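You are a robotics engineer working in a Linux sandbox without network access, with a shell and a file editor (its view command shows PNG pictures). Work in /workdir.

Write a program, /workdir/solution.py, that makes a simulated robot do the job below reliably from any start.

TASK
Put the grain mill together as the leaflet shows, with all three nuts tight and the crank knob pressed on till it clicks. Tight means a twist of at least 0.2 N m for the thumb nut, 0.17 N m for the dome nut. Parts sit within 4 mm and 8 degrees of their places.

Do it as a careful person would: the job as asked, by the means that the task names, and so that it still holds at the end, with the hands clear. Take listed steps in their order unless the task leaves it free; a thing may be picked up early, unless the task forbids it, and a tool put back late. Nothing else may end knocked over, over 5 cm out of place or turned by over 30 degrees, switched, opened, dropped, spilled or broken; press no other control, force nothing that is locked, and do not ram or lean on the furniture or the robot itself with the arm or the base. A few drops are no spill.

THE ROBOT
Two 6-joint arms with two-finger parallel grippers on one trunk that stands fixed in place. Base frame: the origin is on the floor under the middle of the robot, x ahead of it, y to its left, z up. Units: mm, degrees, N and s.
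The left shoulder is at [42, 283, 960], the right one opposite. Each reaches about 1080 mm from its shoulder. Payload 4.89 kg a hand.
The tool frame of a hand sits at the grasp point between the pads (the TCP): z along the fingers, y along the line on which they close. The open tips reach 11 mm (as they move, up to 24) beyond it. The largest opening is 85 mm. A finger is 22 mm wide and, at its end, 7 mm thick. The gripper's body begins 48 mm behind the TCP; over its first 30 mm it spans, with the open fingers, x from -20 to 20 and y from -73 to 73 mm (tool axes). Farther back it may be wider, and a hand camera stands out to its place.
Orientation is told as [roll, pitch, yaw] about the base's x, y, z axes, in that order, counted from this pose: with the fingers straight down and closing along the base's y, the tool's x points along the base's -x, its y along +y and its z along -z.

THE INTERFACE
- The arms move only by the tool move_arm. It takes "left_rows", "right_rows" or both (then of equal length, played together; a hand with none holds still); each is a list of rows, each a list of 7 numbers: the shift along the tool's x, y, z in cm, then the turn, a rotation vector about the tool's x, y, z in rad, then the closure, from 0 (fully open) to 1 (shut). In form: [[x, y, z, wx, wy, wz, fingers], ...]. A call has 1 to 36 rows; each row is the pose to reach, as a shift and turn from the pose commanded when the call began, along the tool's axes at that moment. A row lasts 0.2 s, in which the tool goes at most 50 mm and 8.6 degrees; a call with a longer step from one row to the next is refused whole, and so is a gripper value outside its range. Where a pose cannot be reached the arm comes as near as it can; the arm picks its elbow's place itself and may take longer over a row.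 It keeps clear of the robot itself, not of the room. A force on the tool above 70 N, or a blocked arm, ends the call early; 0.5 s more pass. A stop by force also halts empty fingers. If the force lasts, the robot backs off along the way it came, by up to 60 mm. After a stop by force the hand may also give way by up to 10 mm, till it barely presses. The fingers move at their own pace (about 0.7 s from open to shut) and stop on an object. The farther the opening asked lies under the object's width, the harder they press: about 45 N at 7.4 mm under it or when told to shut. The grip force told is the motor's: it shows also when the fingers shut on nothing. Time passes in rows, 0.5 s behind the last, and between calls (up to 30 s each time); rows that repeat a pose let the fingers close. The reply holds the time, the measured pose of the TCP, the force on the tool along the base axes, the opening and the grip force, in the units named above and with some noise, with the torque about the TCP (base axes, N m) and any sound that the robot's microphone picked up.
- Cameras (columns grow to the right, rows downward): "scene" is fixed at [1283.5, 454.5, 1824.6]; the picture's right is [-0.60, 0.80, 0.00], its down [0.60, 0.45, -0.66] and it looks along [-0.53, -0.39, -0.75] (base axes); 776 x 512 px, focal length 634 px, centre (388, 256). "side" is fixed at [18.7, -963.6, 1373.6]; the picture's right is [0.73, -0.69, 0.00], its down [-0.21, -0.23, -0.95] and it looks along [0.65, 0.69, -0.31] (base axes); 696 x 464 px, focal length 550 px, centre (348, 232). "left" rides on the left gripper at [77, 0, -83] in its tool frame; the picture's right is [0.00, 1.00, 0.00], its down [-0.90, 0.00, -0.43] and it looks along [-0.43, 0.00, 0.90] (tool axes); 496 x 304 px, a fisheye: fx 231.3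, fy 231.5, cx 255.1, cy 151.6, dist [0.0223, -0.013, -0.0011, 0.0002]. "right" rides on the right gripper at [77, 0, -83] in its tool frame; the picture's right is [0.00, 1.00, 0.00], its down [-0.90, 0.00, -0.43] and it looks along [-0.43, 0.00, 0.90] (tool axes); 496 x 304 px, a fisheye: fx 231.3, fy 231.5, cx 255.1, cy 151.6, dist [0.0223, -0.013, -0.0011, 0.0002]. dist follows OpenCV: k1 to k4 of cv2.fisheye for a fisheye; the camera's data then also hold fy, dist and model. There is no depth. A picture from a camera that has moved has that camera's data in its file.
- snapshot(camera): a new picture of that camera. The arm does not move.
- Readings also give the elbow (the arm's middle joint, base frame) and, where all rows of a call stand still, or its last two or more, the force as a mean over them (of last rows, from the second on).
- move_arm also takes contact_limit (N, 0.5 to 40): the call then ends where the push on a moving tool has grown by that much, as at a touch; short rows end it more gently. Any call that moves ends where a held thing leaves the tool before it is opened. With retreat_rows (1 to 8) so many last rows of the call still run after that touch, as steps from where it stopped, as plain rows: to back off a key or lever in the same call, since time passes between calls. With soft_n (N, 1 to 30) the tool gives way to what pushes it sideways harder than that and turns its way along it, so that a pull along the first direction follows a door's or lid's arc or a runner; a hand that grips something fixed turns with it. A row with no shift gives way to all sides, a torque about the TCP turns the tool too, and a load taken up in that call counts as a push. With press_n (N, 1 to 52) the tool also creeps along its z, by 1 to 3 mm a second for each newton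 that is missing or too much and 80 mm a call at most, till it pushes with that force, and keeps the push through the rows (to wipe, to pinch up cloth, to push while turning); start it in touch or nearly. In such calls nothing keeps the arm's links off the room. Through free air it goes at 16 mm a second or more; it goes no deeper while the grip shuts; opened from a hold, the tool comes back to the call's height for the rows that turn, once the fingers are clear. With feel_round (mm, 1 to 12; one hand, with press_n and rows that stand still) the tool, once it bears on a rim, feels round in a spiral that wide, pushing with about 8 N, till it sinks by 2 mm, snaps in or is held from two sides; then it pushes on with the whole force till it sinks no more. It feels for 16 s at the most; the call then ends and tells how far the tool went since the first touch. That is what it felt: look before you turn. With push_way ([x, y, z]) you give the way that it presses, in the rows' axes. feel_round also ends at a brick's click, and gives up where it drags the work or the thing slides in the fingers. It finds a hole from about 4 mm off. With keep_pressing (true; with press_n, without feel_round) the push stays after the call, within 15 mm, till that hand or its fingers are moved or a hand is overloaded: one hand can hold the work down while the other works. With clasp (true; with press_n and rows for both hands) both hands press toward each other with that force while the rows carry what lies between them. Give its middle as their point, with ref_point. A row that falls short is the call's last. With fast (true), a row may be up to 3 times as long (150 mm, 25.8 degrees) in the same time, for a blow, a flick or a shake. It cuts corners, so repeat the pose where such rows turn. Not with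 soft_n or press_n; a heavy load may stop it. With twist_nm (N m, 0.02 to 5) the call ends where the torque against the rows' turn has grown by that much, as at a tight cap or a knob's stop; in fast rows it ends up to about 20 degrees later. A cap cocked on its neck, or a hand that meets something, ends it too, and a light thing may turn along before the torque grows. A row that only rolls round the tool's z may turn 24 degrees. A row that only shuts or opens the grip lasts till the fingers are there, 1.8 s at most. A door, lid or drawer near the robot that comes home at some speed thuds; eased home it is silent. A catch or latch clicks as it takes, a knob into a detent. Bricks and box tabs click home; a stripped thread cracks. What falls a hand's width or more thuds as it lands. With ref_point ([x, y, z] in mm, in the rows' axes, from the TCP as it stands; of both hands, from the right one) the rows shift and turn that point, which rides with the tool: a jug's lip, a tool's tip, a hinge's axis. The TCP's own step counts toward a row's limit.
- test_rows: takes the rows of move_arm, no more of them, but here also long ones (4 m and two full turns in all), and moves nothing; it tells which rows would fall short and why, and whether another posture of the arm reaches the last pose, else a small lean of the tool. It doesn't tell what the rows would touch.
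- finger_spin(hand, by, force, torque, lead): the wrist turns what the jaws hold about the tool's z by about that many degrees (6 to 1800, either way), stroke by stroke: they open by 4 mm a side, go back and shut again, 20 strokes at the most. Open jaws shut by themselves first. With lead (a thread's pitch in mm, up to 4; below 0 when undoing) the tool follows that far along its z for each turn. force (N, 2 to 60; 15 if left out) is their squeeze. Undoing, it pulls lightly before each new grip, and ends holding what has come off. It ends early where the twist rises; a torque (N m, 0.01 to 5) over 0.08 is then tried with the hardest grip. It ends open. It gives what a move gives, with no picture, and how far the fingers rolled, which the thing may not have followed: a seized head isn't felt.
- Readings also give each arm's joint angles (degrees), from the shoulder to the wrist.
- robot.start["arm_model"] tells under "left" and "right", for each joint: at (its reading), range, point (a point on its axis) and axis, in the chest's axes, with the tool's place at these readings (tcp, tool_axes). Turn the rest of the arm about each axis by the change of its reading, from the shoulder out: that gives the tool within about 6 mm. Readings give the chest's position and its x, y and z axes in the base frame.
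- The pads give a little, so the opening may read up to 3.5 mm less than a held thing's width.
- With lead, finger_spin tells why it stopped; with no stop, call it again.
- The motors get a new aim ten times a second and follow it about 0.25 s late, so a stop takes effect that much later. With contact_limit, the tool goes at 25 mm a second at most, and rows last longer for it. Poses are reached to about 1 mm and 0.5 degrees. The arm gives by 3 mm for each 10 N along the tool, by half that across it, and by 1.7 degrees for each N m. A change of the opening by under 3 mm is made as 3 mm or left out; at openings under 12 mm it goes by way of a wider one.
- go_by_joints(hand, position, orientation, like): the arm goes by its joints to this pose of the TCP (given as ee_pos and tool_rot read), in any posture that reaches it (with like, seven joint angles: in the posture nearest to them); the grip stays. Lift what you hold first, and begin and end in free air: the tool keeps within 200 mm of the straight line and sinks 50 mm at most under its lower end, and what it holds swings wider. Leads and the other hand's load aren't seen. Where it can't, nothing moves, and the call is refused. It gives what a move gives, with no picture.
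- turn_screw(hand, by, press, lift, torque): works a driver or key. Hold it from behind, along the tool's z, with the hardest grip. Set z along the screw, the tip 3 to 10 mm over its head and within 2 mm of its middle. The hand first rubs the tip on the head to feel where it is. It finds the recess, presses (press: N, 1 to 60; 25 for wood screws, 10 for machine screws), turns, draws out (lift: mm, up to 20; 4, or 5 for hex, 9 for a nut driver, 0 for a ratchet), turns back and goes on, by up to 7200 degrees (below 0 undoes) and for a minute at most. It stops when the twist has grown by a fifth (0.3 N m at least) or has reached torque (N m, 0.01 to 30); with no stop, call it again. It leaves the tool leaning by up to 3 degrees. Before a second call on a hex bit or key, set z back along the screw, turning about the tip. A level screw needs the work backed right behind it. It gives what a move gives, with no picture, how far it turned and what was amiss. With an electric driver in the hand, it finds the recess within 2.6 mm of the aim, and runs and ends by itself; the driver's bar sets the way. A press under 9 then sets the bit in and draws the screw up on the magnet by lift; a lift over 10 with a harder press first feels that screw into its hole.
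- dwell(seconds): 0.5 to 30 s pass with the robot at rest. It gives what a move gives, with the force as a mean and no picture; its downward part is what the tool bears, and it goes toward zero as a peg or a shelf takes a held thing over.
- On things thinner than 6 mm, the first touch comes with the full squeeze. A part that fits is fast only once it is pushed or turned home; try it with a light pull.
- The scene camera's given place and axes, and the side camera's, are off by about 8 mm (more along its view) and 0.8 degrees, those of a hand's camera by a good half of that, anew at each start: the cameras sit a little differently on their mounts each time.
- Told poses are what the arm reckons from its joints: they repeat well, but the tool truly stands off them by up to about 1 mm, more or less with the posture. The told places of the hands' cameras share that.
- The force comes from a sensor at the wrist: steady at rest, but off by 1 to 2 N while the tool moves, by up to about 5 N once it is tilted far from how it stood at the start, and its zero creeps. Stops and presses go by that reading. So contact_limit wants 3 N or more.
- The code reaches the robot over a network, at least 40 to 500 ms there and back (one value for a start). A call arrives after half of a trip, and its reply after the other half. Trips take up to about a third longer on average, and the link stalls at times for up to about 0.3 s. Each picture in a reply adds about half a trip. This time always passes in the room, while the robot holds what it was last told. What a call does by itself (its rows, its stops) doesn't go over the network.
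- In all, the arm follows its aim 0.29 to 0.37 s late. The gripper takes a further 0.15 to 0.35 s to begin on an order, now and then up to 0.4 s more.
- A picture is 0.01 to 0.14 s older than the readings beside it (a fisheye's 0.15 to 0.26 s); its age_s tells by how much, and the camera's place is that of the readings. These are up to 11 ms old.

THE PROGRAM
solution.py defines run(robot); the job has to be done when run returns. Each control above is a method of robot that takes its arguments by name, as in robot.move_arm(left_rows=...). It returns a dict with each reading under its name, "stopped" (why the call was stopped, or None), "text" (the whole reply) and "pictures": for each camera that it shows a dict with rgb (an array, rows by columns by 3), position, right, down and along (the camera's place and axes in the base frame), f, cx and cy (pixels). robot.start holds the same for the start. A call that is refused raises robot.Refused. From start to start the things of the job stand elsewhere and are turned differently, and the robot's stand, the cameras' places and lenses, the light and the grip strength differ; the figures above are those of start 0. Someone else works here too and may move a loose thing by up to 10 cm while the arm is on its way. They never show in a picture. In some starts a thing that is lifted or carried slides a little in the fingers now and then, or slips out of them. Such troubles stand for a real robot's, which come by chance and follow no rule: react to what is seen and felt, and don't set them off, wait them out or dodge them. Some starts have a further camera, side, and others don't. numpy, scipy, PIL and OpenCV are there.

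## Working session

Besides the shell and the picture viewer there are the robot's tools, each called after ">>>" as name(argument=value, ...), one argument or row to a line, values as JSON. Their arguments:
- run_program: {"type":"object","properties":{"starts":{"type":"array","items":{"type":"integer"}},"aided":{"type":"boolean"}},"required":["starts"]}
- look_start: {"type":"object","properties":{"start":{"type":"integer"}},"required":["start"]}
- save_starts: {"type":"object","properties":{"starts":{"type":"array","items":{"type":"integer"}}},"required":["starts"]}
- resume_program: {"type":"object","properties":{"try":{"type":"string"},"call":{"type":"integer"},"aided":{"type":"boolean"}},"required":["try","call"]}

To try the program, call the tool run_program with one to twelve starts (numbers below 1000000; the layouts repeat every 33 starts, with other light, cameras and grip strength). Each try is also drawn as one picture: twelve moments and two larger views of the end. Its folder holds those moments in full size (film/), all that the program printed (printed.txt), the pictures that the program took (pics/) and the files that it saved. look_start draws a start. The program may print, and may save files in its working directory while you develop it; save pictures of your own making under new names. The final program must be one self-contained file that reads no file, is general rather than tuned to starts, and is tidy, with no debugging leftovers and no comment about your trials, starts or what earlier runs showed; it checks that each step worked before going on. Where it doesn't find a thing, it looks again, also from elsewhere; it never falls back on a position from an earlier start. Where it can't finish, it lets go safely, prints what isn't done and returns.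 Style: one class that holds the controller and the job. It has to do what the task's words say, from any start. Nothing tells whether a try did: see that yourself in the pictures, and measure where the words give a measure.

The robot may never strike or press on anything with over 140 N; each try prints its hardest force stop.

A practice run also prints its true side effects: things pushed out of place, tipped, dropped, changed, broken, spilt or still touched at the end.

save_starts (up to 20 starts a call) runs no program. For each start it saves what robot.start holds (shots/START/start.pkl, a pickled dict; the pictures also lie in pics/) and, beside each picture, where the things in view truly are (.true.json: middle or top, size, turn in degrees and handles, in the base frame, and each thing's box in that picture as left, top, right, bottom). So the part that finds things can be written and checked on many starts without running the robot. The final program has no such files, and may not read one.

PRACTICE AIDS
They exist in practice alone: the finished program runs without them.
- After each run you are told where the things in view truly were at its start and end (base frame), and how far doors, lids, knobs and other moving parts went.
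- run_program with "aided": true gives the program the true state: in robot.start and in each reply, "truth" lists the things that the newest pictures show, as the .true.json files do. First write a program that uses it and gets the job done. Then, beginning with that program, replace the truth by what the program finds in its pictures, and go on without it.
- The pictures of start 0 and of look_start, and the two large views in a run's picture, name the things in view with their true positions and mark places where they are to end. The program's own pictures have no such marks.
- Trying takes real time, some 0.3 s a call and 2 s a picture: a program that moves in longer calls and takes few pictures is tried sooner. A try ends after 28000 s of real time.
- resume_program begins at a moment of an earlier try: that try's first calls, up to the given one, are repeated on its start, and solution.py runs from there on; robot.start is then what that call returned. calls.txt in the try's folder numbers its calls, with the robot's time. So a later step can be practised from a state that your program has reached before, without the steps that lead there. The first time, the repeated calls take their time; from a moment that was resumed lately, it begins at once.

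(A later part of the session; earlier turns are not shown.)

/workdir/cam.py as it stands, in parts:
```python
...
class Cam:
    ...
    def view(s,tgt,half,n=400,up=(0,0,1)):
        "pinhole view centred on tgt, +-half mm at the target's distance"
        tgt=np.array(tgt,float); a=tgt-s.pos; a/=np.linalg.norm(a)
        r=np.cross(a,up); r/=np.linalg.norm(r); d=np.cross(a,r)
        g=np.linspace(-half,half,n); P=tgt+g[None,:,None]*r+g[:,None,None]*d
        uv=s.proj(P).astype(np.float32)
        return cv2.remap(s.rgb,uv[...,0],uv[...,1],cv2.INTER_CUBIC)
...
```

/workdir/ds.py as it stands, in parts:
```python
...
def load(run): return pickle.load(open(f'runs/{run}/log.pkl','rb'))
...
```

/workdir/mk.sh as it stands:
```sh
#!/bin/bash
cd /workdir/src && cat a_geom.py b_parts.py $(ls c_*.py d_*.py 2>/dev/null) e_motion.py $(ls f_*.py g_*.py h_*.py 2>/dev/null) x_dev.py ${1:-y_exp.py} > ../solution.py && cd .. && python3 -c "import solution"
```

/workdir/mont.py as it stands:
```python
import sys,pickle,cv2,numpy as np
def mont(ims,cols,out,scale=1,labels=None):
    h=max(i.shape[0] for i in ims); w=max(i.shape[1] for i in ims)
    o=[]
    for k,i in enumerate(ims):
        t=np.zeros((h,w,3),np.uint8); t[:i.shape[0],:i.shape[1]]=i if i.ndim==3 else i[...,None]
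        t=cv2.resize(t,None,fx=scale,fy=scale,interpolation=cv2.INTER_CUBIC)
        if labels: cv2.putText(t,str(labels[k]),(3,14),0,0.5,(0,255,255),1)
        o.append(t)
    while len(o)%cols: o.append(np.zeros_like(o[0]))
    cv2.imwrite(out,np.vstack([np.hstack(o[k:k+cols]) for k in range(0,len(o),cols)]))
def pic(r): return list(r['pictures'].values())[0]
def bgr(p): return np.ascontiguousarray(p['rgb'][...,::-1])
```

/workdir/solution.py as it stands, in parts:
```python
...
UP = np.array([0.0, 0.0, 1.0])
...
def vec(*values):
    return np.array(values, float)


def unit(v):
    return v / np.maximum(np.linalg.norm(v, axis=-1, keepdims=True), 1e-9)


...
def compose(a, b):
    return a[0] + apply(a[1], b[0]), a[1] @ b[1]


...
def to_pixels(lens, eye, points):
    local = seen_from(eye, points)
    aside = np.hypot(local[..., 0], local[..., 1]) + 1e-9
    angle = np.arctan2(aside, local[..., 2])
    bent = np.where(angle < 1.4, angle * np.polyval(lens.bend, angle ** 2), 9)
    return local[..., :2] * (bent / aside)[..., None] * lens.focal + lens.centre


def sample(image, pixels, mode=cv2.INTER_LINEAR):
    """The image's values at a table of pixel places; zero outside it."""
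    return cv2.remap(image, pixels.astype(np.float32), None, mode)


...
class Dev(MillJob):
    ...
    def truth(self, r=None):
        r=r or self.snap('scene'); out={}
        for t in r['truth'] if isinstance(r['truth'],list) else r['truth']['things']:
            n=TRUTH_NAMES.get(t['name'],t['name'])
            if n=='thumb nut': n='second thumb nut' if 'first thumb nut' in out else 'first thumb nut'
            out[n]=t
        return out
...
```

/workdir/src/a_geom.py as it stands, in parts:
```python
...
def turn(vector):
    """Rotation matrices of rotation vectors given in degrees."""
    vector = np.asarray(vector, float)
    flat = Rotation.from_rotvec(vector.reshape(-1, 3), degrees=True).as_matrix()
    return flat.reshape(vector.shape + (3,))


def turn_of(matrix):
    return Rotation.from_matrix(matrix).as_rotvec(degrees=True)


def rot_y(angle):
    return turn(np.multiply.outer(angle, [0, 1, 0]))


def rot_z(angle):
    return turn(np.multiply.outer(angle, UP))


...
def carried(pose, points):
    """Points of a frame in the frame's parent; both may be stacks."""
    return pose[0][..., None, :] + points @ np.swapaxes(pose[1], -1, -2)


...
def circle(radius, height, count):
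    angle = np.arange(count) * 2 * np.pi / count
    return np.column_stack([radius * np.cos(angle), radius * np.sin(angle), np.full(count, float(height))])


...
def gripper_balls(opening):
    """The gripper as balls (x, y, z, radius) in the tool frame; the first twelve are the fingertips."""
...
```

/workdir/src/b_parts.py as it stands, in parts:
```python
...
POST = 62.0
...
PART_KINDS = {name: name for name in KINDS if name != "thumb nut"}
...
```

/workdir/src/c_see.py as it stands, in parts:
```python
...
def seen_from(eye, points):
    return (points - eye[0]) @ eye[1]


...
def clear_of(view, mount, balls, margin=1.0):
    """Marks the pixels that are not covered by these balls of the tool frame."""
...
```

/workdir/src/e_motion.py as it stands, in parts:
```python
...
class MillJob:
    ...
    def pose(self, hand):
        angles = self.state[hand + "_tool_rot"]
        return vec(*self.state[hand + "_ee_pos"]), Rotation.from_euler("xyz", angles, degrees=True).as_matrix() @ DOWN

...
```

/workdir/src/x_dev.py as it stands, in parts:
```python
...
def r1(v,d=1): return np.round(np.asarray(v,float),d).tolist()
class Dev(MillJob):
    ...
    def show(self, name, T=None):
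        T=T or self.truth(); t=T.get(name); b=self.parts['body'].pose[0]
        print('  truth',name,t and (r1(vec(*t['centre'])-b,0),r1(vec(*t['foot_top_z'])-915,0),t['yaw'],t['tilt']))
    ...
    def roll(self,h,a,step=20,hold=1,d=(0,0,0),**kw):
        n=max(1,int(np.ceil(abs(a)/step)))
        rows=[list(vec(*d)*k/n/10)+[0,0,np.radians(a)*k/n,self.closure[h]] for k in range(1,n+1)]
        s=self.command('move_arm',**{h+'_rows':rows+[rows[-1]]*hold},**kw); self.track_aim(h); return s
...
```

```bash
cd /workdir; cat > dv.py <<'E'
import pickle,glob,time,sys
from solution import *
from mont import mont
from ds import hcat,vcat
STARTS=sorted(int(f[6:-4]) for f in glob.glob('views/*.pkl'))
T0=pickle.load(open('/workdir/truth0.pkl','rb'))
def tnames(tr):
    return Dev.truth(None,{'truth':tr})
def loadv(st):
    vs,M=pickle.load(open(f'views/{st}.pkl','rb')); T={}
    for v in vs: v.rgb=v.rgb.astype(np.float32); v.mount=M[v.hand]; v.eye=compose(v.tool,v.mount)
    for v in vs[::-1]: T.update(tnames(v.truth))
    T.update(tnames(T0[st%33]))
    if 'crank knob' in T: T['knob']=T['crank knob']
    return vs,T
def grid(v,c,half,n):
    a=unit(vec(*c)-v.eye[0]); r=unit(np.cross(a,UP)) if abs(a[2])<.995 else vec(0,-1,0); d=np.cross(a,r); g=np.linspace(-half,half,n)
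    return vec(*c)+g[None,:,None]*r+g[:,None,None]*d,(a,r,d)
def crop(v,c,half,n=160,gain=1.25,pts=None,cols=None):
    P,(a,r,d)=grid(v,c,half,n); im=sample(v.rgb,to_pixels(v.lens,v.eye,P),cv2.INTER_CUBIC)
    im=np.ascontiguousarray((255*(np.clip(im,0,255)/255)**(1/gain)).astype(np.uint8)[...,::-1])
    if pts is not None:
        q=pts-v.eye[0]; D=np.linalg.norm(vec(*c)-v.eye[0]); q=q/(q@a)[:,None]*D
        for k,(x,y) in enumerate(zip((q@r/half+1)/2*(n-1),(q@d/half+1)/2*(n-1))):
            if 0<=x<n-1 and 0<=y<n-1: im[int(round(y)),int(round(x))]=(0,255,0) if cols is None else cols[k]
    return im
def near(vs,c,k=1):
    out=[]
    for v in vs:
        u=to_pixels(v.lens,v.eye,vec(*c))
        if 40<u[0]<456 and 20<u[1]<(240 if 215<u[0]<295 else 165): out.append((np.linalg.norm(v.eye[0]-c),len(out),v))
    return [v for _,_,v in sorted(out)[:k]]
E
cat > t.py <<'E'
from dv import *
D={s:loadv(s) for s in (33,34,35,36,39,40,45,47,48,51,55,62)}
ims=[];labs=[]
for n in ['spring','feed cone','first thumb nut','bushing','collar','dome nut','knob']:
    rows=[(T[n]['tilt'],s) for s,(vs,T) in D.items() if n in T]; rows.sort(reverse=True)
    rows=(rows[:5]+rows[-4:]+rows*9)[:9]
    for t,s in rows:
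        vs,T=D[s]; ims.append(crop(near(vs,T[n]['centre'])[0],T[n]['centre'],32 if n=='knob' else 22,170)); labs.append(f'{s} t{t}')
mont(ims,9,'v.png',1,labs)
E
python3 t.py
```

```text
(no output)
```

View /workdir/v.png

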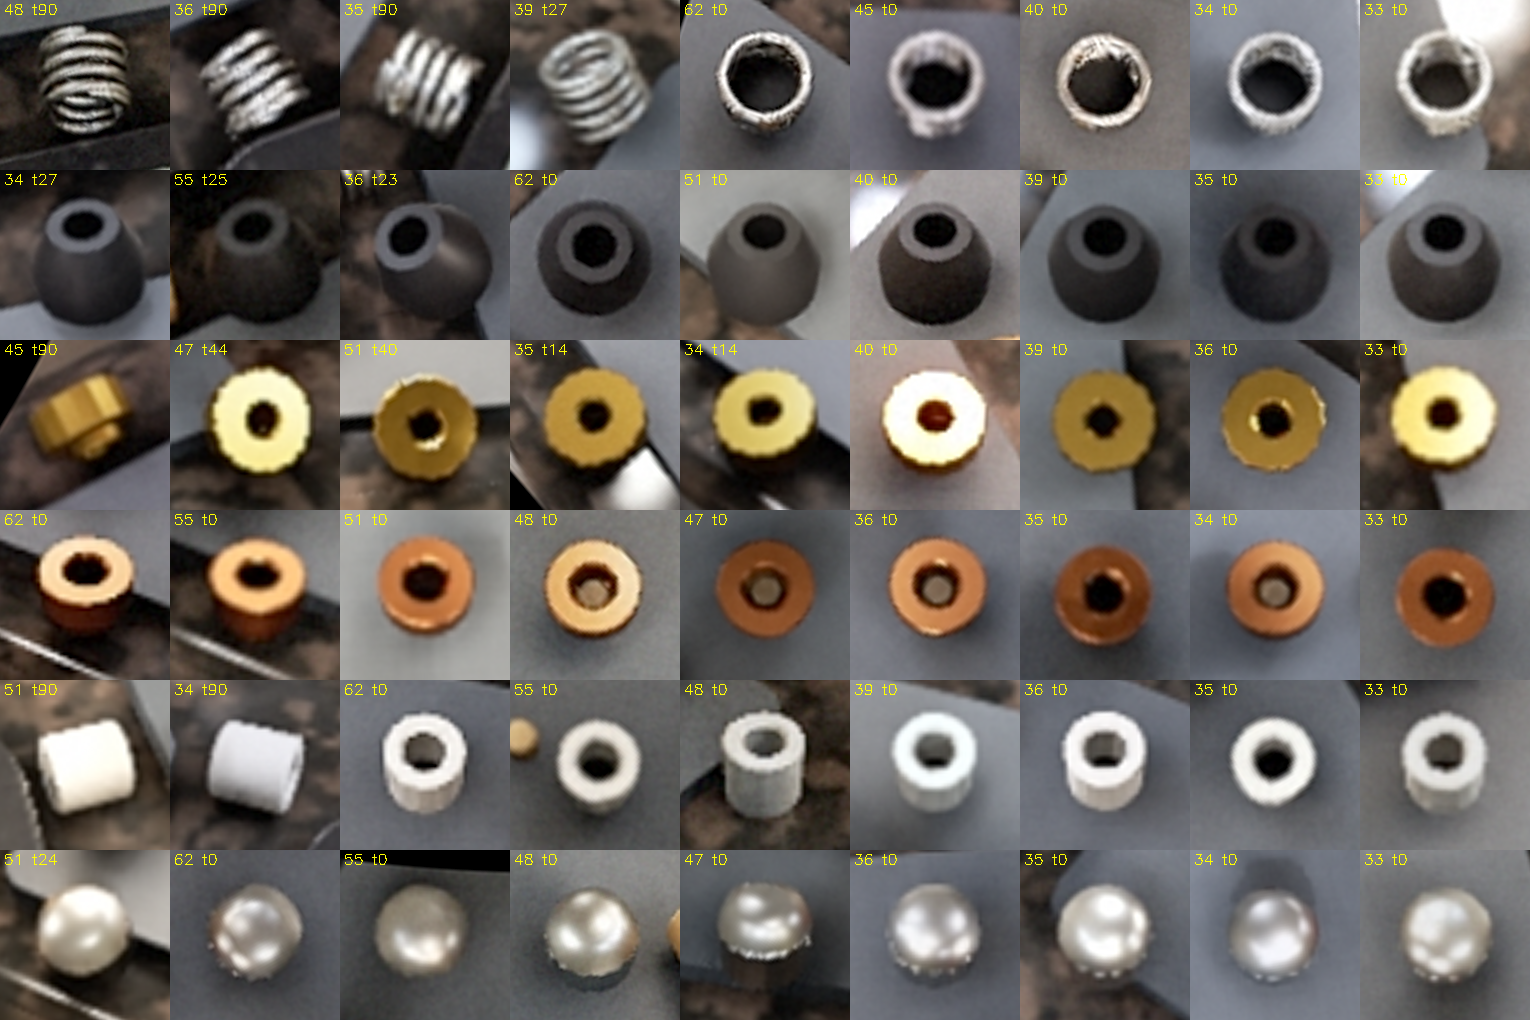

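```bash
cd /workdir; cat > t.py <<'E'
from dv import *
D={s:loadv(s) for s in (33,34,44,49,53,54)}
ims=[];labs=[]
for n,h in [('bed stone',50),('runner stone',50),('hopper',70),('crank',70),('spindle',110),('tray',100)]:
    for s in D:
        vs,T=D[s]; ims.append(crop(near(vs,T[n]['centre'])[0],T[n]['centre'],h,210)); labs.append(f'{s} t{T[n]["tilt"]}')
    if n=='bed stone': ex=[(33,(850,-205,935),45),(33,(750,-163,940),85)]
    if n=='runner stone': ex=[(33,(737,-29,980),130),(34,(657,-74,980),130)]
    if n=='hopper': ex=[(33,(792,355,950),70),(44,(709,-85,980),130)]
    if n=='crank': ex=[(44,(700,-300,930),150),(33,(930,-250,930),130)]
    if n=='spindle': ex=[(33,(810,255,940),35),(44,(767,205,940),35)]
    if n=='tray': ex=[(33,(820,-520,1000),250),(44,(920,-90,930),90)]
    for s,c,h in ex: ims.append(crop(near(D[s][0],c)[0],c,h,210)); labs.append(s)
mont(ims,8,'v.png',1,labs)
E
python3 t.py
```

```text
(no output)
```

View /workdir/v.png

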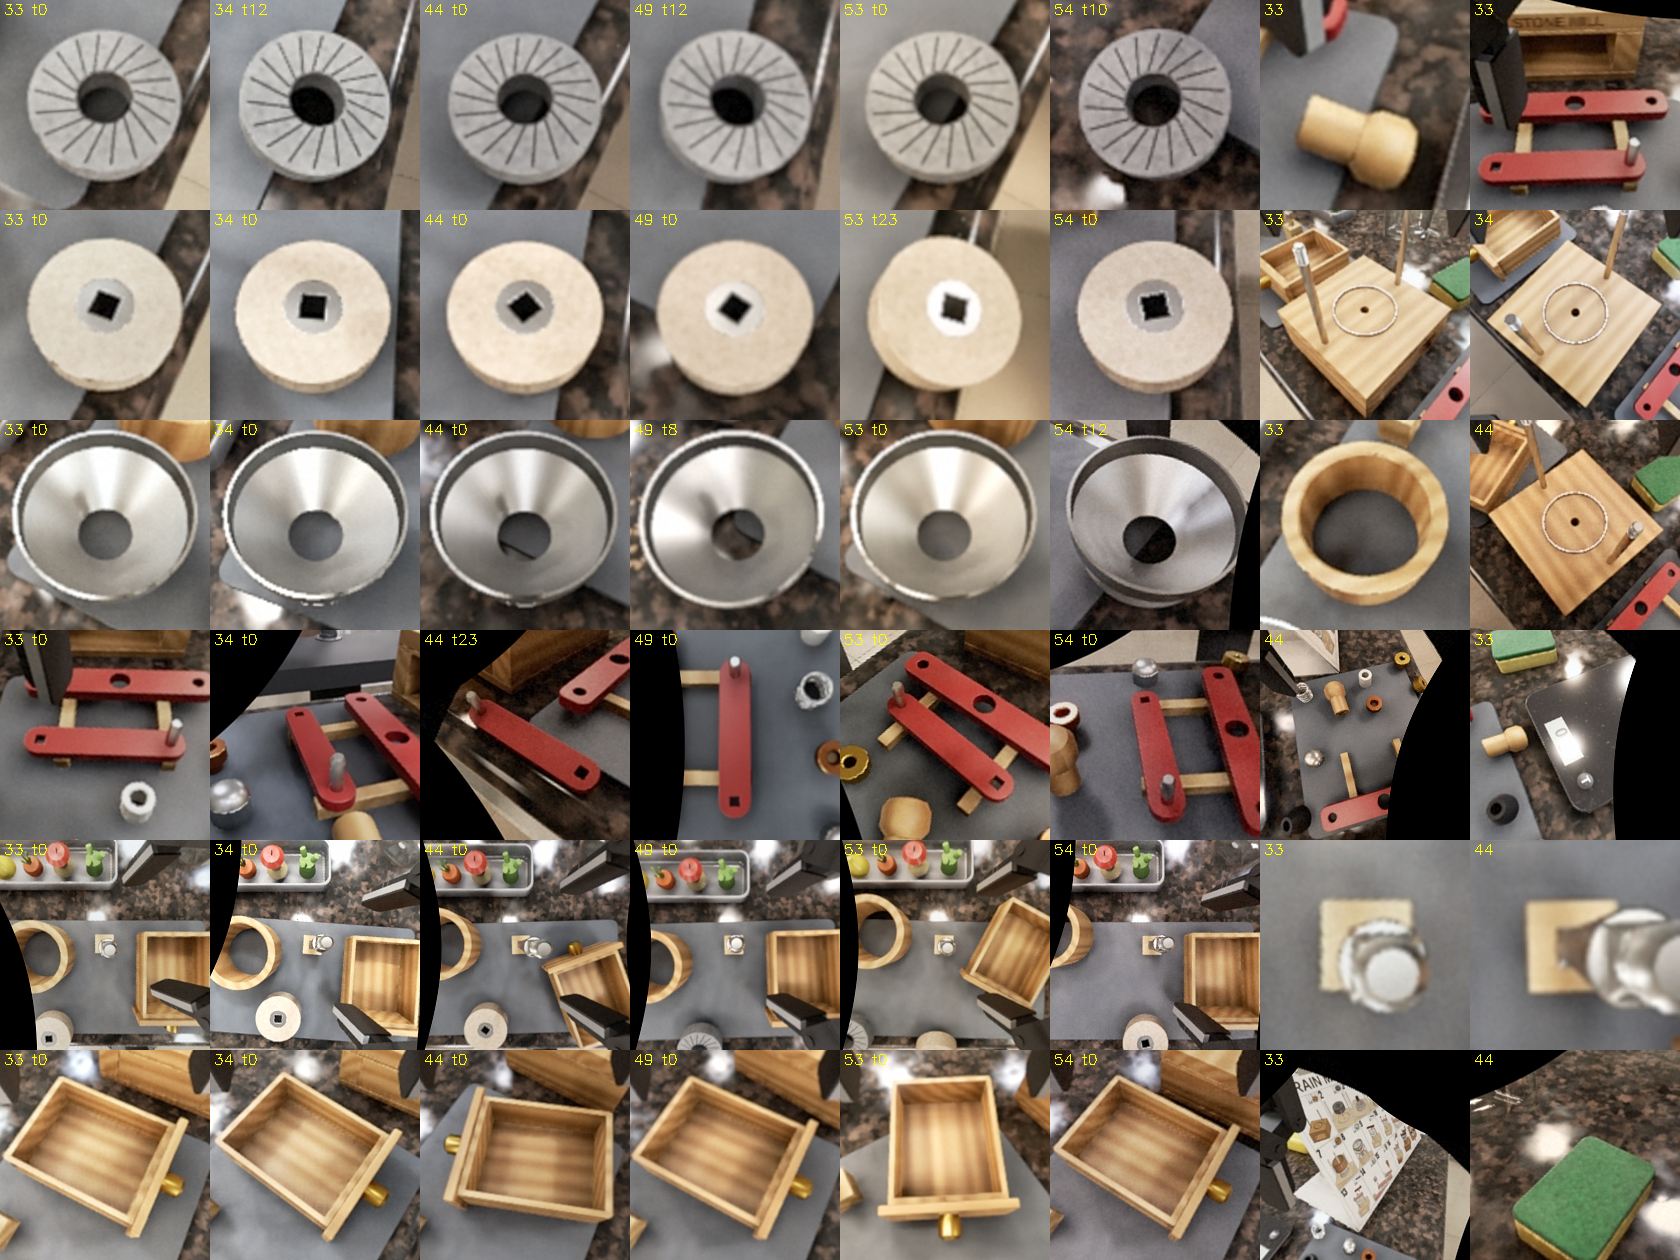

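```bash
cd /workdir; cat > src/c_shape.py <<'E'


# ---------------------------------------------------------------- how things look
# A shape is made of turned pieces and convex slabs. It is sampled into edge points
# (place, direction, outward side) and skin points (place, paint).

HERE = (np.zeros(3), np.eye(3))


def turned(paint, *profile, at=(0, 0, 0), tip=(0, 0, 0), lines=()):
    """A solid of revolution; the profile's (r, z) corners run outward, up and back in."""
    return Record(paint=paint, profile=np.array(profile, float), frame=(vec(*at), turn(tip)), lines=lines)


def slab(paint, low, high, corner=0.0, lean=0.0):
    """A box, its upright edges rounded by corner and leaned about y."""
    low, high = vec(*low), vec(*high)
    half, arc = (high - low)[:2] / 2 - corner, np.linspace(0, 90, 4) if corner else [0]
    signs = (1, 1), (-1, 1), (-1, -1), (1, -1)
    outline = np.array([(low + high)[:2] / 2 + half * sign + rot_z(90 * k + angle)[:2, 0] * corner
                        for k, sign in enumerate(signs) for angle in arc])
    outline = outline[np.linalg.norm(outline - np.roll(outline, 1, 0), axis=1) > 0.01]
    sides = unit(np.cross(np.pad(np.roll(outline, -1, 0) - outline, ((0, 0), (0, 1))), UP))
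    return Record(paint=paint, profile=None, outline=outline, low=low[2], high=high[2], sharp=not corner,
                  frame=(np.zeros(3), rot_y(lean)), normals=np.vstack([sides, UP, -UP]),
                  offsets=np.append((sides[:, :2] * outline).sum(1), [high[2], -low[2]]))


def spaced(start, end, step):
    count = max(round(np.linalg.norm(end - start) / step), 1)
    return start + np.outer((np.arange(count) + 0.5) / count, end - start)


def edge_line(start, end, outward, step):
    points = spaced(start, end, step)
    return np.stack(np.broadcast_arrays(points, unit(end - start), unit(outward)), 1)


def edge_ring(radius, height, outward, step, at=(0, 0)):
    spokes = circle(1, 0, max(int(6.3 * radius / step), 12))
    return np.stack([radius * spokes + vec(*at, height), np.cross(UP, spokes), outward[0] * spokes + outward[1] * UP], 1)


def edge_square(half, height, step, at=(0, 0)):
    corners = circle(half * 2 ** 0.5, height, 4) @ rot_z(45) + vec(*at, 0)
    return np.vstack([edge_line(corners[k - 1], corners[k], UP, step) for k in range(4)])


def sample_turned(piece, step):
    starts, ends = piece.profile, np.roll(piece.profile, -1, 0)
    normals = unit((ends - starts)[:, ::-1] * [1, -1])
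    piece.cones = starts, ends - starts, normals
    edges = [edge_ring(radius, height, (1, 0), step) for radius, height in piece.lines]
    skin, flanks = [], []
    for start, end, before, normal in zip(starts, ends, np.roll(normals, 1, 0), normals):
        if start[0] and before @ normal < 0.8:
            edges.append(edge_ring(*start, unit(before + normal), step))
        if start[0] or end[0]:
            skin += [circle(*spot + 0.5 * normal, int(3 * spot[0] / step) + 1) for spot in spaced(start, end, 2 * step)]
            flanks += [(*spot, *normal) for spot in spaced(start, end, step) if normal[0] > 0.2]
    piece.flanks = np.array(flanks)
    return np.vstack(edges), np.vstack(skin)


def sample_slab(piece, step):
    edges, skin = [], []
    corners = np.pad(piece.outline, ((0, 0), (0, 1)))
    low, high = piece.low * UP, piece.high * UP
    for start, end, before, normal in zip(corners, np.roll(corners, -1, 0), np.roll(piece.normals[:-2], 1, 0), piece.normals):
        edges += [edge_line(start + low, end + low, normal - UP, step), edge_line(start + high, end + high, normal + UP, step)]
        if piece.sharp:
            edges.append(edge_line(start + low, start + high, before + normal, step))
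        skin += [spaced(start, end, 3 * step) + level + 0.5 * normal for level in spaced(low, high, 3 * step)]
    first, last = corners.min(0), corners.max(0)
    top = np.vstack([spaced(first * [0, 1, 0], last * [0, 1, 0], 2 * step) + x * [1, 0, 0]
                     for x in spaced(first * [1, 0, 0], last * [1, 0, 0], 2 * step)])
    return np.vstack(edges), np.vstack(skin + [top + high + 0.5 * UP, top + low - 0.5 * UP])


def new_shape(step, *pieces, marks=()):
    slabs = [piece for piece in pieces if piece.profile is None]

    def buried(points):
        return sum((seen_from(piece.frame, points) @ piece.normals.T < piece.offsets).all(-1) for piece in slabs) > 0

    edges, skin, paints = list(marks), [], []
    for piece in pieces:
        lines, spots = (sample_slab if piece.profile is None else sample_turned)(piece, step)
        lines, spots = lines @ piece.frame[1].T, carried(piece.frame, spots)
        lines[:, 0] += piece.frame[0]
        if slabs and piece.profile is None:
            across = 0.3 * np.cross(lines[:, 1], lines[:, 2])
            lines = lines[~(buried(lines[:, 0] + across) | buried(lines[:, 0] - across))]
        edges.append(lines)
        skin.append(spots)
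        paints += [piece.paint] * len(spots)
    edges, skin = np.vstack(edges), np.vstack(skin)
    cloud = np.vstack([edges[:, 0], skin])
    return Record(edges=edges, skin=skin, paints=np.array(paints), slabs=slabs, cloud=cloud,
                  turned=[piece for piece in pieces if piece.profile is not None],
                  centre=(cloud.min(0) + cloud.max(0)) / 2, size=np.ptp(cloud, axis=0).max())


def hidden(shape, points, eyes):
    """Which points the shape itself hides; a row of points for each eye, all in the shape's frame."""
    covered = np.zeros(points.shape[:2], bool)
    ways = eyes[:, None] - points
    for piece in shape.slabs:
        height = seen_from(piece.frame, points) @ piece.normals.T - piece.offsets
        rate = ways @ piece.frame[1] @ piece.normals.T + 1e-9
        covered |= np.where(rate < 0, -height / rate, 0).max(-1) < np.where(rate > 0, -height / rate, 1).min(-1)
    for piece in shape.turned:
        (x, y, z), (dx, dy, dz) = (np.moveaxis(a, -1, 0)[..., None]
                                   for a in (seen_from(piece.frame, points), unit(ways) @ piece.frame[1]))
        (r0, z0), (run, rise), (out, up) = (a.T for a in piece.cones)
        level = out * r0 + up * (z0 - z)
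        a = out ** 2 * (dx * dx + dy * dy) - (up * dz) ** 2 + 1e-12
        b = out ** 2 * (x * dx + y * dy) + level * up * dz
        root = np.sqrt(np.maximum(b * b - a * (out ** 2 * (x * x + y * y) - level ** 2), 0))
        for far in ((-b - root) / a, (-b + root) / a):
            r, h = np.sqrt((x + far * dx) ** 2 + (y + far * dy) ** 2) - r0, z + far * dz - z0
            along = (r * run + h * rise) / (run ** 2 + rise ** 2)
            covered |= ((far > 0) & (abs(along - 0.5) <= 0.5) & (abs(r * out + h * up) < 0.02)).any(-1)
    return covered


def outline(shape, eyes):
    """Edge and silhouette points for each eye (in the shape's frame): places, directions, whether they show."""
    edges = [np.broadcast_to(shape.edges, (len(eyes),) + shape.edges.shape)]
    real = [np.ones(edges[0].shape[:2], bool)]
    for piece in shape.turned:
        x, y, z = seen_from(piece.frame, eyes).T[..., None]
        radius, height, out, up = piece.flanks.T
        cosine = (radius - up / out * (z - height)) / (np.hypot(x, y) + 1e-6)
        for sign in (-1, 1):
            angle = np.arctan2(y, x) + sign * np.arccos(np.clip(cosine, -1, 1))
            spokes = np.stack([np.cos(angle), np.sin(angle), 0 * angle], -1)
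            flank = np.stack([radius[:, None] * spokes + np.outer(height, UP), np.outer(out, UP) - up[:, None] * spokes,
                              out[:, None] * spokes + np.outer(up, UP)], 2) @ piece.frame[1].T
            flank[:, :, 0] += piece.frame[0]
            edges.append(flank)
            real.append(abs(cosine) < 0.95)
    points, directions, outward = np.moveaxis(np.concatenate(edges, 1), 2, 0)
    endways = abs((unit(eyes[:, None] - points) * directions).sum(-1)) > 0.96
    return points, directions, np.concatenate(real, 1) & ~endways & ~hidden(shape, points + 0.3 * outward, eyes)


def tube(paint, inner, outer, height, **options):
    return turned(paint, (inner, 0), (outer, 0), (outer, height), (inner, height), **options)


def post(x):
    return tube("steel", 0, 4, 122, at=(x, 0, 75))


SHAPES = {
    "body": new_shape(8, slab("wood", (-75, -75, 54), (75, 75, 75)), slab("wood", (-75, -75, 0), (75, 75, 10)),
                      slab("wood", (-75, -75, 10), (-50, 75, 54)), slab("wood", (50, -75, 10), (75, 75, 54)),
                      slab("wood", (-50, 55, 10), (50, 75, 54)), post(-POST), post(POST),
                      marks=[edge_ring(5, 75, (0, 1), 3)]),
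    "bed stone": new_shape(4, tube("grey stone", 13, 35, 20)),
    "spring": new_shape(2, tube("steel", 9, 12, 20, lines=[(12, z) for z in (5, 10, 15)])),
    "runner stone": new_shape(4, tube("pale stone", 0, 35, 22), marks=[edge_square(5.75, 22, 2)]),
    "spindle": new_shape(4, tube("steel", 0, 5, 177)),
    "feed cone": new_shape(2, turned("black", (5.5, 0), (15, 0), (15, 4), (13, 12), (9, 22), (5.5, 22))),
    "casing": new_shape(5, tube("wood", 40, 50, 50)),
    "hopper": new_shape(5, turned("steel", (18, 0), (39, 0), (39, 7), (50, 7), (50, 12), (30, 12), (54, 39), (54, 57),
                                  (51.5, 57), (51.5, 39), (18, 7))),
    "bridge": new_shape(4, slab("red", (-75, -13, 0), (75, 13, 10), 13),
                        marks=[edge_ring(r, 10, (0, 1), 2.5, (x, 0)) for x, r in ((-POST, 4.5), (0, 8.25), (POST, 4.5))]),
    "thumb nut": new_shape(2, turned("brass", (4, 0), (7, 0), (7, 4), (13, 4), (13, 15), (4, 15))),
    "bushing": new_shape(2, turned("copper", (5.5, 0), (8, 0), (8, 9), (12, 9), (12, 19), (5.5, 19))),
    "collar": new_shape(2, tube("white", 5.3, 10, 20)),
    "crank": new_shape(4, slab("red", (-56, -11, 0), (56, 11, 8), 11), tube("steel", 0, 4, 22, at=(45, 0, 8)),
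                       marks=[edge_square(4, 8, 2, (-45, 0))]),
    "dome nut": new_shape(2, turned("steel", (3, 0), (12, 0), (12, 14), (10.5, 17.3), (7, 19.8), (3, 20.8), (0, 21), (0, 12),
                                    lines=[(12, 14)])),
    "knob": new_shape(2.5, turned("wood", (4, 0), (10.5, 0), (10.5, 24), (14, 28), (15, 34), (14.5, 40), (11, 47), (0, 47),
                                  (0, 22), (4, 22))),
    "tray": new_shape(7, slab("wood", (-56, -56.5, 0), (56, -46.5, 46)), slab("wood", (-48, -46.5, 0), (48, 76.5, 4)),
                      slab("wood", (-48, -46.5, 4), (-43, 76.5, 40)), slab("wood", (43, -46.5, 4), (48, 76.5, 40)),
                      slab("wood", (-43, 71.5, 4), (43, 76.5, 40)), slab("wood", (-43, -46.5, 4), (43, -41.5, 40)),
                      tube("brass", 0, 8, 20, at=(0, -56.5, 23), tip=(90, 0, 0))),
}
E
cat > src/d_fit.py <<'E'


# ---------------------------------------------------------------- fitting shapes to views

PROBES = np.arange(-10, 11) / 2


def edge_matches(shape, pose, view, eye, spread):
    """For each edge point that shows: its place, its normal per pixel, the picture's edge's offset and strength."""
    points, directions, shown = outline(shape, seen_from(pose, eye[0])[None])
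    points, directions = carried(pose, points[shown]), directions[shown] @ pose[1].T
    whole = len(points)
    if whole:
        clear = sample(view.clear, to_pixels(view.lens, eye, points)[None], cv2.INTER_NEAREST)[0] > 0
        points, directions = points[clear], directions[clear]
    if len(points) < 4:
        return None
    rays = points - eye[0]
    pixel = np.linalg.norm(rays, axis=1, keepdims=True) / view.lens.focal[0]
    normals = unit(np.cross(rays, directions))
    probes = points[:, None] + (normals * pixel)[:, None] * PROBES[:, None] * max(spread / 2, 1)
    along = (unit(np.cross(normals, rays)) * pixel)[:, None]
    before, middle, after = (sample(view.shade, to_pixels(view.lens, eye, probes + k * along), cv2.INTER_CUBIC)
                             for k in (-1, 0, 1))
    colours = (before + middle + after) / 3
    slope = np.linalg.norm(colours[:, 2:] - colours[:, :-2], axis=-1)
    drift = np.linalg.norm(after - before, axis=-1)[:, 2:-2] / 2
    left, peak, right = slope[:, :-2], slope[:, 1:-1], slope[:, 2:]
    offsets = (PROBES[2:-2] + (right - left) / 4 / np.maximum(2 * peak - left - right, 1e-6)) * max(spread / 2, 1)
    strength = np.where((peak >= left) & (peak > right), peak ** 2 / (peak ** 2 + 3 * drift ** 2 + FAINT ** 2), 0)
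    best = (strength * peak ** 0.3 * np.exp(-0.5 * (offsets / spread) ** 2)).argmax(1)[:, None]
    offsets, strength = (np.take_along_axis(a, best, 1)[:, 0] for a in (offsets, strength))
    return Record(points=points, normals=normals / pixel, offsets=np.where(strength > 0, offsets, 0), strength=strength,
                  share=len(points) / whole)


FAINT = 0.35


def fit(shape, pose, sights, slack, anchor=None, spreads=(2.5, 2, 1.5, 1, 1)):
    """Moves a shape till its edges lie on those of the views, given as pairs (view, eye).

    Slack tells how far (3 shifts, 3 turns) the pose may stray from the anchor."""
    anchor = anchor or pose
    centre, matrix = pose[0] + pose[1] @ shape.centre, pose[1]
    home = anchor[0] + anchor[1] @ shape.centre
    stiffness = np.diag(1 / vec(*slack) ** 2)
    for spread in spreads:
        matches = [edge_matches(shape, (centre - matrix @ shape.centre, matrix), view, eye, spread) for view, eye in sights]
        matches = [match for match in matches if match]
        if not matches:
            break
        rows = np.vstack([np.hstack([m.normals, np.radians(np.cross(m.points - centre, m.normals))]) for m in matches])
        offsets = np.concatenate([m.offsets for m in matches])
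        trust = np.concatenate([m.strength * min(1, 50 / len(m.points)) for m in matches]) / 0.4 ** 2
        pull = stiffness @ np.append(home - centre, turn_of(anchor[1] @ matrix.T))
        step = np.zeros(6)
        for width in (spread, spread / 1.5, spread / 2):
            weighted = rows.T * trust / (1 + ((offsets - rows @ step) / width) ** 2)
            step = np.linalg.solve(weighted @ rows + stiffness, weighted @ offsets + pull)
        centre, matrix = centre + step[:3], turn(step[3:]) @ matrix
    return centre - matrix @ shape.centre, matrix


def edge_score(shape, pose, sights):
    """The share of a shape's edges that the views bear out."""
    matches = [m for m in (edge_matches(shape, pose, view, eye, 1) for view, eye in sights) if m]
    return (sum(m.share * np.mean(m.strength * np.exp(-0.5 * (m.offsets / 0.7) ** 2)) for m in matches)
            / (sum(m.share for m in matches) + 0.1))


def develop(view, mount):
    """Adds the camera's true place and the maps that fitting needs to a view."""
    view.eye = compose(view.tool, mount)
    view.clear = clear_of(view, mount, gripper_balls(view.opening))
    view.shade = np.sqrt(view.rgb + 10)
    return view
E
./mk.sh y_data.py
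sed -i 's/v.eye=compose(v.tool,v.mount)/develop(v,v.mount)/' dv.py
cat >> dv.py <<'E'
def S(vs): return [(v,v.eye) for v in vs]
def over(v,shape,pose,half,n=200,**k):
    p,d,s=outline(shape,seen_from(pose,v.eye[0])[None]); return crop(v,pose[0]+pose[1]@shape.centre,half,n,pts=carried(pose,p[s]),**k)
def shp(n): return SHAPES[PART_KINDS.get(n,n)]
def tpose(t): return (vec(t['centre'][0],t['centre'][1],t['foot_top_z'][0]),rot_z(t['yaw']))
E
cat > t.py <<'E'
from dv import *
ims=[];labs=[]
for s in (50,):
  vs,T=loadv(s)
  for n in PART_KINDS:
    if n not in T or T[n]['tilt']: continue
    sh=shp(n); p0=tpose(T[n]); V=near(vs,T[n]['centre'],4); t=time.time()
    p=fit(sh,p0,S(V),(3,3,.5,.5,.5,5)); print(n,len(sh.edges),len(sh.skin),r1(p[0]-p0[0]),r1(turn_of(p[1]@p0[1].T)),round(edge_score(sh,p,S(V)),2),round(time.time()-t,2))
    for v in V[:2]: ims.append(over(v,sh,p,sh.size*.7,210)); labs.append(n)
mont(ims,8,'v.png',1,labs)
E
python3 t.py
```

```text
body 290 568 [-0.1, 1.3, 0.1] [0.1, 0.1, -0.3] 0.68 0.04
bed stone 150 186 [0.4, 0.4, -0.8] [0.2, 0.1, -0.0] 0.72 0.02
spring 241 197 [0.9, 0.7, -0.4] [-0.3, -0.5, 0.1] 0.47 0.03
runner stone 134 189 [0.5, 0.6, -0.5] [0.1, 0.1, 0.3] 0.7 0.02
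spindle 24 92 [1.2, -0.9, -0.3] [-0.3, -0.3, -0.0] 0.39 0.02
feed cone 109 213 [0.2, 0.8, 0.6] [0.7, -1.4, 0.1] 0.61 0.02
casing 226 336 [0.3, 0.5, -0.7] [0.1, 0.1, -0.0] 0.73 0.03
bridge 216 146 [0.7, 1.0, -0.4] [1.4, -0.1, -0.4] 0.67 0.03
bushing 158 163 [0.7, 0.4, -1.1] [-0.8, -0.4, -0.1] 0.6 0.02
collar 94 144 [0.3, 0.7, -0.2] [-0.8, -0.4, -0.0] 0.73 0.02
crank 152 128 [0.3, 0.6, -0.7] [0.1, 0.0, -0.1] 0.63 0.02
dome nut 86 149 [0.2, 1.0, -0.1] [-0.8, 0.1, 0.1] 0.46 0.02
tray 274 352 [0.4, 1.8, 0.9] [0.2, -0.7, 0.2] 0.51 0.04
first thumb nut 148 166 [0.6, 0.6, -1.8] [-0.5, 0.2, -0.0] 0.51 0.02
second thumb nut 148 166 [0.3, 0.4, -1.1] [-1.0, 0.3, -0.0] 0.56 0.02
```

View /workdir/v.png

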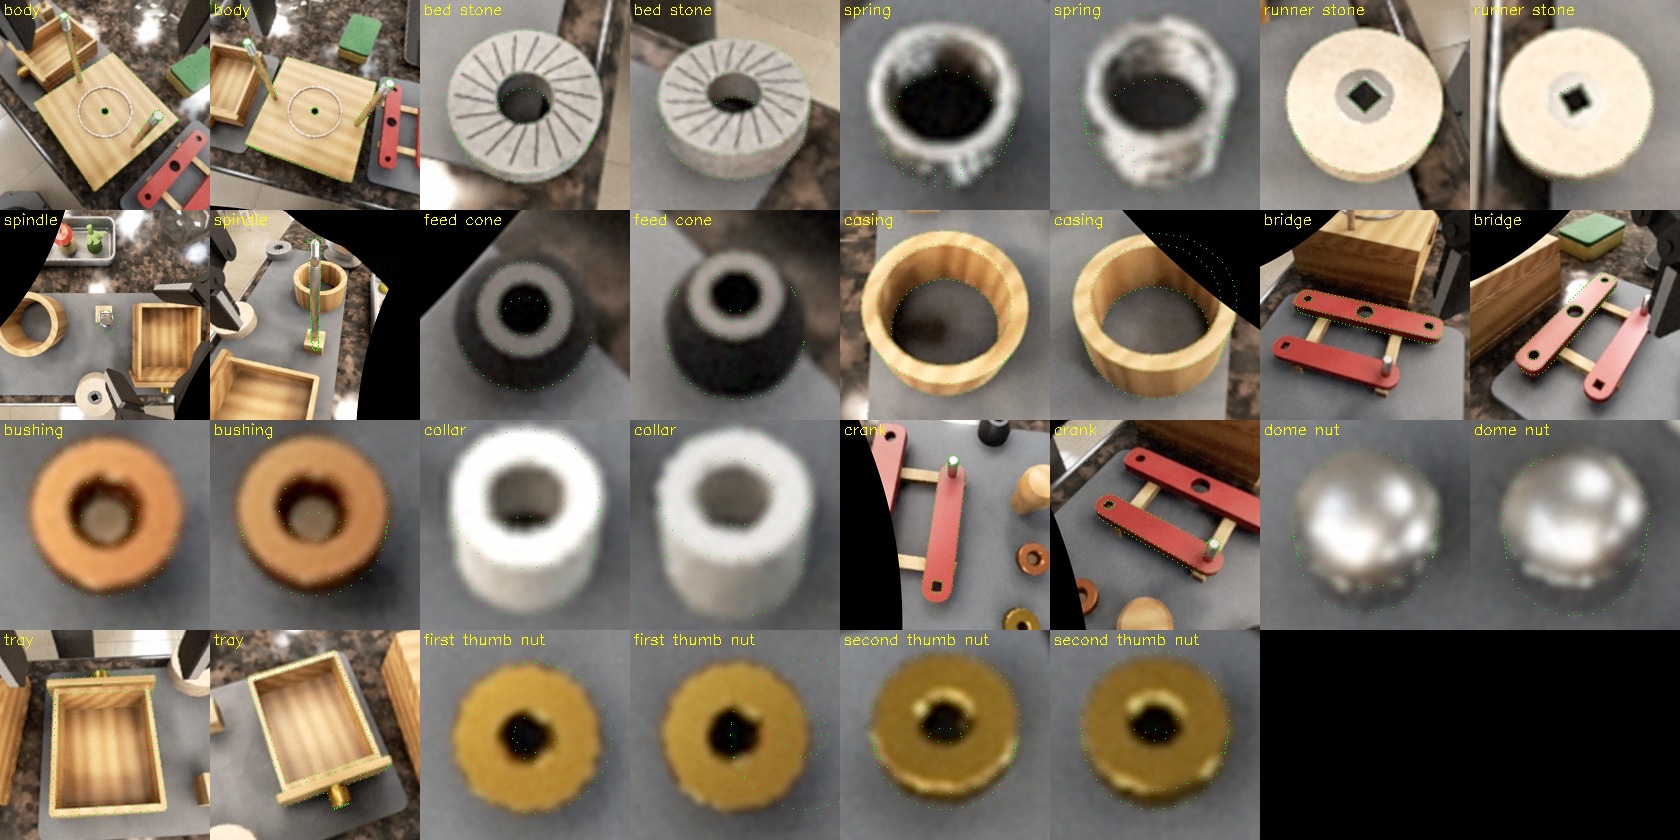

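```bash
cd /workdir; cat > tune.py <<'E'
from dv import *
from collections import defaultdict
G=defaultdict(list); names=sys.argv[1].split(',') if len(sys.argv)>1 else list(PART_KINDS)
Z={'bridge':933,'crank':933,'body':915}
def add(n,sh,p,V):
    for v in V:
        m=edge_matches(sh,p,v,v.eye,2)
        if not m: continue
        q=seen_from(p,m.points); N=m.normals@p[1]
        for a,nn,o,w in zip(q,N,m.offsets,m.strength):
            if w<.3: continue
            if n in('body','tray','bridge','crank'):
                k=np.linalg.norm(sh.edges[:,0]-a,axis=1).argmin(); d=abs(sh.edges[k,1])
                if np.linalg.norm(sh.edges[k,0]-a)>.01 or d.max()<.9999: continue
                ax=[i for i in range(3) if i!=d.argmax()]; G[n,'xyz'[d.argmax()],round(a[ax[0]],1),round(a[ax[1]],1)].append((*nn[ax],o,w))
            else:
                r=np.hypot(*a[:2]); G[PART_KINDS[n],'r',round(r,1),round(a[2],1)].append((nn[:2]@a[:2]/r,nn[2],o,w))
for s in STARTS[::int(sys.argv[2]) if len(sys.argv)>2 else 2]:
    vs,T=loadv(s)
    for n in names:
        if n not in T or T[n]['tilt']: continue
        sh=shp(n); p0=tpose(T[n]); z=Z.get(n,923)
        if abs(p0[0][2]-z)>1.1: continue
        p0[0][2]=z-.3; V=near(vs,T[n]['centre'],5)
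        p=fit(sh,p0,S(V),(3,3,.01,.01,.01,5)); add(n,sh,p,V)
last=None
for k in sorted(G):
    a=np.array(G[k])
    if len(a)<60: continue
    x=np.zeros(2)
    for _ in range(8):
        w=a[:,3]/(1+((a[:,2]-a[:,:2]@x)/.6)**2); H=a[:,:2].T*w@a[:,:2]+np.eye(2)*len(a)*.003; x=np.linalg.solve(H,a[:,:2].T*w@a[:,2])
    if k[0]!=last: print('\n'+k[0],end=': '); last=k[0]
    print(f'{k[1] if k[1]!="r" else ""}({k[2]:g},{k[3]:g})>({k[2]+x[0]:.1f},{k[3]+x[1]:.1f})n{len(a)//100}',end=' ')
E
python3 tune.py; cat > t.py <<'E'
from dv import *
from ds import L if 0 else None
E
cat > t.py <<'E'
from dv import *
vs,T=loadv(33); ims=[]
print({k:(t['centre'],t['size'],t['yaw']) for k,t in T.items() if k not in PART_KINDS})
print([ (s,T['knob']['centre'],T['knob']['tilt']) for s in STARTS[:10] for T in [loadv(s)[1]] if 'knob' in T])
E
python3 t.py
```

```text
bed stone: (13,0)>(13.1,0.2)n4 (13,20)>(12.5,19.4)n10 (35,-0)>(34.7,0.0)n12 (35,2)>(34.7,2.0)n0 (35,6)>(34.8,6.0)n0 (35,10)>(34.9,10.0)n0 (35,14)>(35.0,14.0)n0 (35,18)>(35.1,18.0)n0 (35,20)>(35.1,19.7)n29 
body: x(-75,-0)>(-75.1,1.0)n4 x(-75,10)>(-76.1,9.4)n2 x(-75,54)>(-75.2,54.3)n2 x(-75,75)>(-75.3,75.0)n10 x(-5,75)>(-4.3,74.9)n0 x(-4,197)>(-3.2,197.4)n0 x(4,197)>(3.6,197.1)n0 x(5,75)>(4.7,75.0)n0 x(75,-0)>(75.6,2.3)n1 x(75,75)>(75.3,75.1)n11 y(-75,0)>(-75.4,1.3)n2 y(-75,75)>(-75.3,75.0)n10 y(-5,75)>(-4.5,74.8)n0 y(5,75)>(4.5,74.8)n0 y(75,0)>(75.5,1.8)n4 y(75,75)>(75.2,75.0)n11 z(-75,-75)>(-74.9,-75.1)n2 z(-75,75)>(-75.3,74.8)n1 z(-50,-75)>(-50.7,-75.0)n1 z(50,-75)>(50.6,-75.1)n0 z(75,-75)>(75.1,-75.1)n2 z(75,75)>(75.2,74.9)n2 
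bridge: x(-13,-0)>(-12.2,-0.1)n17 x(-13,10)>(-12.9,9.3)n21 x(-4.5,10)>(-4.2,9.9)n1 x(4.5,10)>(4.2,9.7)n1 x(13,-0)>(12.2,1.5)n3 x(13,10)>(12.9,10.2)n20 y(-57.5,10)>(-57.8,9.7)n0 y(57.5,10)>(57.8,10.2)n0 y(66.5,10)>(66.3,9.5)n0 
bushing: (5.5,-0)>(5.6,-0.3)n1 (5.5,19)>(5.3,18.3)n10 (8,0)>(7.2,0.7)n2 (12,9)>(11.6,9.5)n10 (12,10)>(11.8,10.0)n0 (12,12)>(11.8,12.0)n0 (12,14)>(11.8,14.0)n0 (12,16)>(11.8,16.0)n0 (12,18)>(11.7,18.0)n0 (12,19)>(11.9,18.5)n22 
casing: (40,0)>(39.8,1.4)n17 (40,50)>(39.6,48.9)n31 (50,0)>(50.0,0.5)n14 (50,2.5)>(50.1,2.5)n0 (50,7.5)>(50.1,7.5)n0 (50,12.5)>(50.1,12.5)n0 (50,17.5)>(50.0,17.5)n0 (50,22.5)>(49.9,22.5)n0 (50,27.5)>(49.9,27.5)n1 (50,32.5)>(49.9,32.5)n1 (50,37.5)>(50.0,37.5)n1 (50,42.5)>(50.1,42.5)n1 (50,47.5)>(50.1,47.5)n1 (50,50)>(50.1,50.1)n39 
collar: (5.3,-0)>(5.2,0.9)n1 (5.3,20)>(4.9,19.0)n9 (10,0)>(10.1,0.7)n9 (10,1)>(10.2,1.0)n0 (10,3)>(10.2,3.0)n0 (10,5)>(10.2,5.0)n0 (10,7)>(10.2,7.0)n0 (10,9)>(10.1,9.0)n0 (10,11)>(10.1,11.0)n0 (10,13)>(10.1,13.0)n1 (10,15)>(10.1,15.0)n0 (10,17)>(10.2,17.0)n1 (10,19)>(10.2,19.0)n1 (10,20)>(10.2,19.5)n18 
crank: x(-11,-0)>(-10.3,-0.1)n7 x(-11,8)>(-11.0,7.6)n10 x(-4,8)>(-3.4,8.0)n1 x(4,8)>(3.5,7.8)n1 x(11,0)>(10.5,-0.0)n2 x(11,8)>(11.0,8.0)n10 y(-49,8)>(-48.3,7.6)n1 y(-41,8)>(-41.6,7.6)n1 
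dome nut: (10.9,16.5)>(10.9,16.5)n0 (11.6,14.8)>(11.5,14.8)n0 (12,0)>(11.7,0.4)n11 (12,1)>(11.8,1.0)n0 (12,3)>(11.8,3.0)n0 (12,5)>(11.8,5.0)n0 (12,7)>(11.8,7.0)n0 (12,9)>(11.8,9.0)n0 (12,11)>(11.8,11.0)n0 (12,13)>(11.9,13.0)n0 (12,14)>(11.9,13.0)n20 
feed cone: (5.5,0)>(4.8,-1.6)n0 (5.5,22)>(5.0,21.9)n9 (9,22)>(9.1,21.7)n15 (14.2,7)>(15.1,7.2)n0 (15,-0)>(14.6,-0.1)n12 (15,1)>(14.6,1.0)n0 (15,3)>(14.7,3.0)n0 
hopper: (18,-0)>(20.1,0.1)n6 (18,7)>(19.5,8.1)n12 (50,7)>(50.0,9.0)n10 (50,12)>(50.5,10.9)n9 (51.5,39)>(52.1,41.8)n23 (51.5,57)>(51.4,56.9)n37 (54,39)>(53.6,39.8)n14 (54,50.2)>(54.1,50.2)n0 (54,57)>(54.5,57.4)n39 
runner stone: (5.8,22)>(5.2,21.8)n5 (6.4,22)>(5.8,21.8)n5 (7.5,22)>(7.2,21.8)n4 (35,0)>(35.0,0.4)n14 (35,1.8)>(35.0,1.8)n1 (35,5.5)>(35.0,5.5)n1 (35,9.2)>(35.0,9.2)n1 (35,12.8)>(35.1,12.8)n1 (35,16.5)>(35.2,16.5)n1 (35,20.2)>(35.2,20.2)n1 (35,22)>(35.2,21.9)n35 
spindle: (5,-0)>(5.3,0.8)n2 (5,22.1)>(4.6,22.1)n0 (5,26.1)>(5.4,26.1)n0 (5,30.2)>(5.6,30.2)n0 (5,34.2)>(5.2,34.2)n0 (5,38.2)>(5.3,38.2)n0 (5,42.2)>(6.2,42.2)n0 (5,46.3)>(6.5,46.3)n0 (5,50.3)>(6.0,50.3)n0 (5,54.3)>(6.0,54.3)n0 (5,58.3)>(5.2,58.3)n0 (5,62.4)>(4.9,62.4)n0 (5,66.4)>(4.8,66.4)n0 (5,70.4)>(4.8,70.4)n0 (5,74.4)>(4.8,74.4)n0 (5,78.4)>(4.8,78.4)n0 (5,82.5)>(4.9,82.5)n0 (5,86.5)>(4.9,86.5)n0 (5,90.5)>(5.0,90.5)n0 (5,94.5)>(5.0,94.5)n0 (5,98.6)>(5.0,98.6)n0 (5,102.6)>(5.0,102.6)n0 (5,106.6)>(5.0,106.6)n0 (5,110.6)>(5.0,110.6)n0 (5,114.6)>(5.0,114.6)n0 (5,118.7)>(4.9,118.7)n0 (5,122.7)>(5.0,122.7)n0 (5,126.7)>(5.0,126.7)n0 (5,130.7)>(5.0,130.7)n0 (5,134.8)>(4.9,134.8)n0 (5,138.8)>(5.0,138.8)n0 (5,142.8)>(4.9,142.8)n0 (5,146.8)>(4.9,146.8)n0 (5,150.9)>(4.9,150.9)n0 (5,154.9)>(4.9,154.9)n0 (5,158.9)>(4.9,158.9)n0 (5,162.9)>(4.3,162.9)n0 (5,166.9)>(3.4,166.9)n0 (5,171)>(3.3,171.0)n0 (5,175)>(3.3,175.0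)n0 (5,177)>(4.7,176.7)n4 
spring: (9,-0)>(9.4,0.8)n4 (9,20)>(9.0,20.1)n16 (12,0)>(11.2,0.5)n10 (12,1)>(11.2,1.0)n0 (12,3)>(11.4,3.0)n0 (12,5)>(11.5,3.8)n11 (12,7)>(11.5,7.0)n0 (12,9)>(11.4,9.0)n0 (12,10)>(11.6,9.6)n11 (12,11)>(11.4,11.0)n0 (12,13)>(11.4,13.0)n0 (12,15)>(11.5,14.9)n12 (12,17)>(11.6,17.0)n0 (12,19)>(11.7,19.0)n0 (12,20)>(11.6,19.6)n22 
thumb nut: (4,0)>(4.7,-1.1)n2 (4,15)>(4.0,14.1)n10 (13,4)>(12.5,4.6)n16 (13,4.9)>(12.7,4.9)n1 (13,6.7)>(12.6,6.7)n0 (13,6.8)>(12.7,6.8)n0 (13,8.6)>(12.7,8.6)n1 (13,10.4)>(12.6,10.4)n1 (13,12.2)>(12.6,12.2)n0 (13,14.1)>(12.5,14.1)n1 (13,15)>(12.8,14.4)n35 
tray: x(-56.5,0)>(-56.4,0.4)n2 x(-56.5,46)>(-56.3,45.4)n9 x(-46.5,46)>(-47.6,45.6)n9 x(-41.5,40)>(-41.9,40.2)n7 x(71.5,40)>(70.7,40.3)n7 x(76.5,0)>(77.0,0.7)n1 x(76.5,40)>(77.0,41.0)n9 y(-56,46)>(-55.4,47.0)n0 y(-48,-0)>(-48.1,0.5)n4 y(-48,40)>(-48.1,40.0)n11 y(-43,40)>(-42.9,41.0)n10 y(43,40)>(43.1,40.2)n10 y(48,-0)>(48.2,0.3)n3 y(48,40)>(47.4,38.3)n11 y(56,46)>(56.7,47.2)n0 z(-56,-56.5)>(-55.0,-55.9)n1 z(-56,-46.5)>(-56.1,-48.0)n1 z(-48,76.5)>(-47.1,76.8)n1 z(48,76.5)>(48.6,75.6)n0 z(56,-56.5)>(54.7,-56.1)n1 z(56,-46.5)>(54.7,-47.6)n2 {}
[]
```

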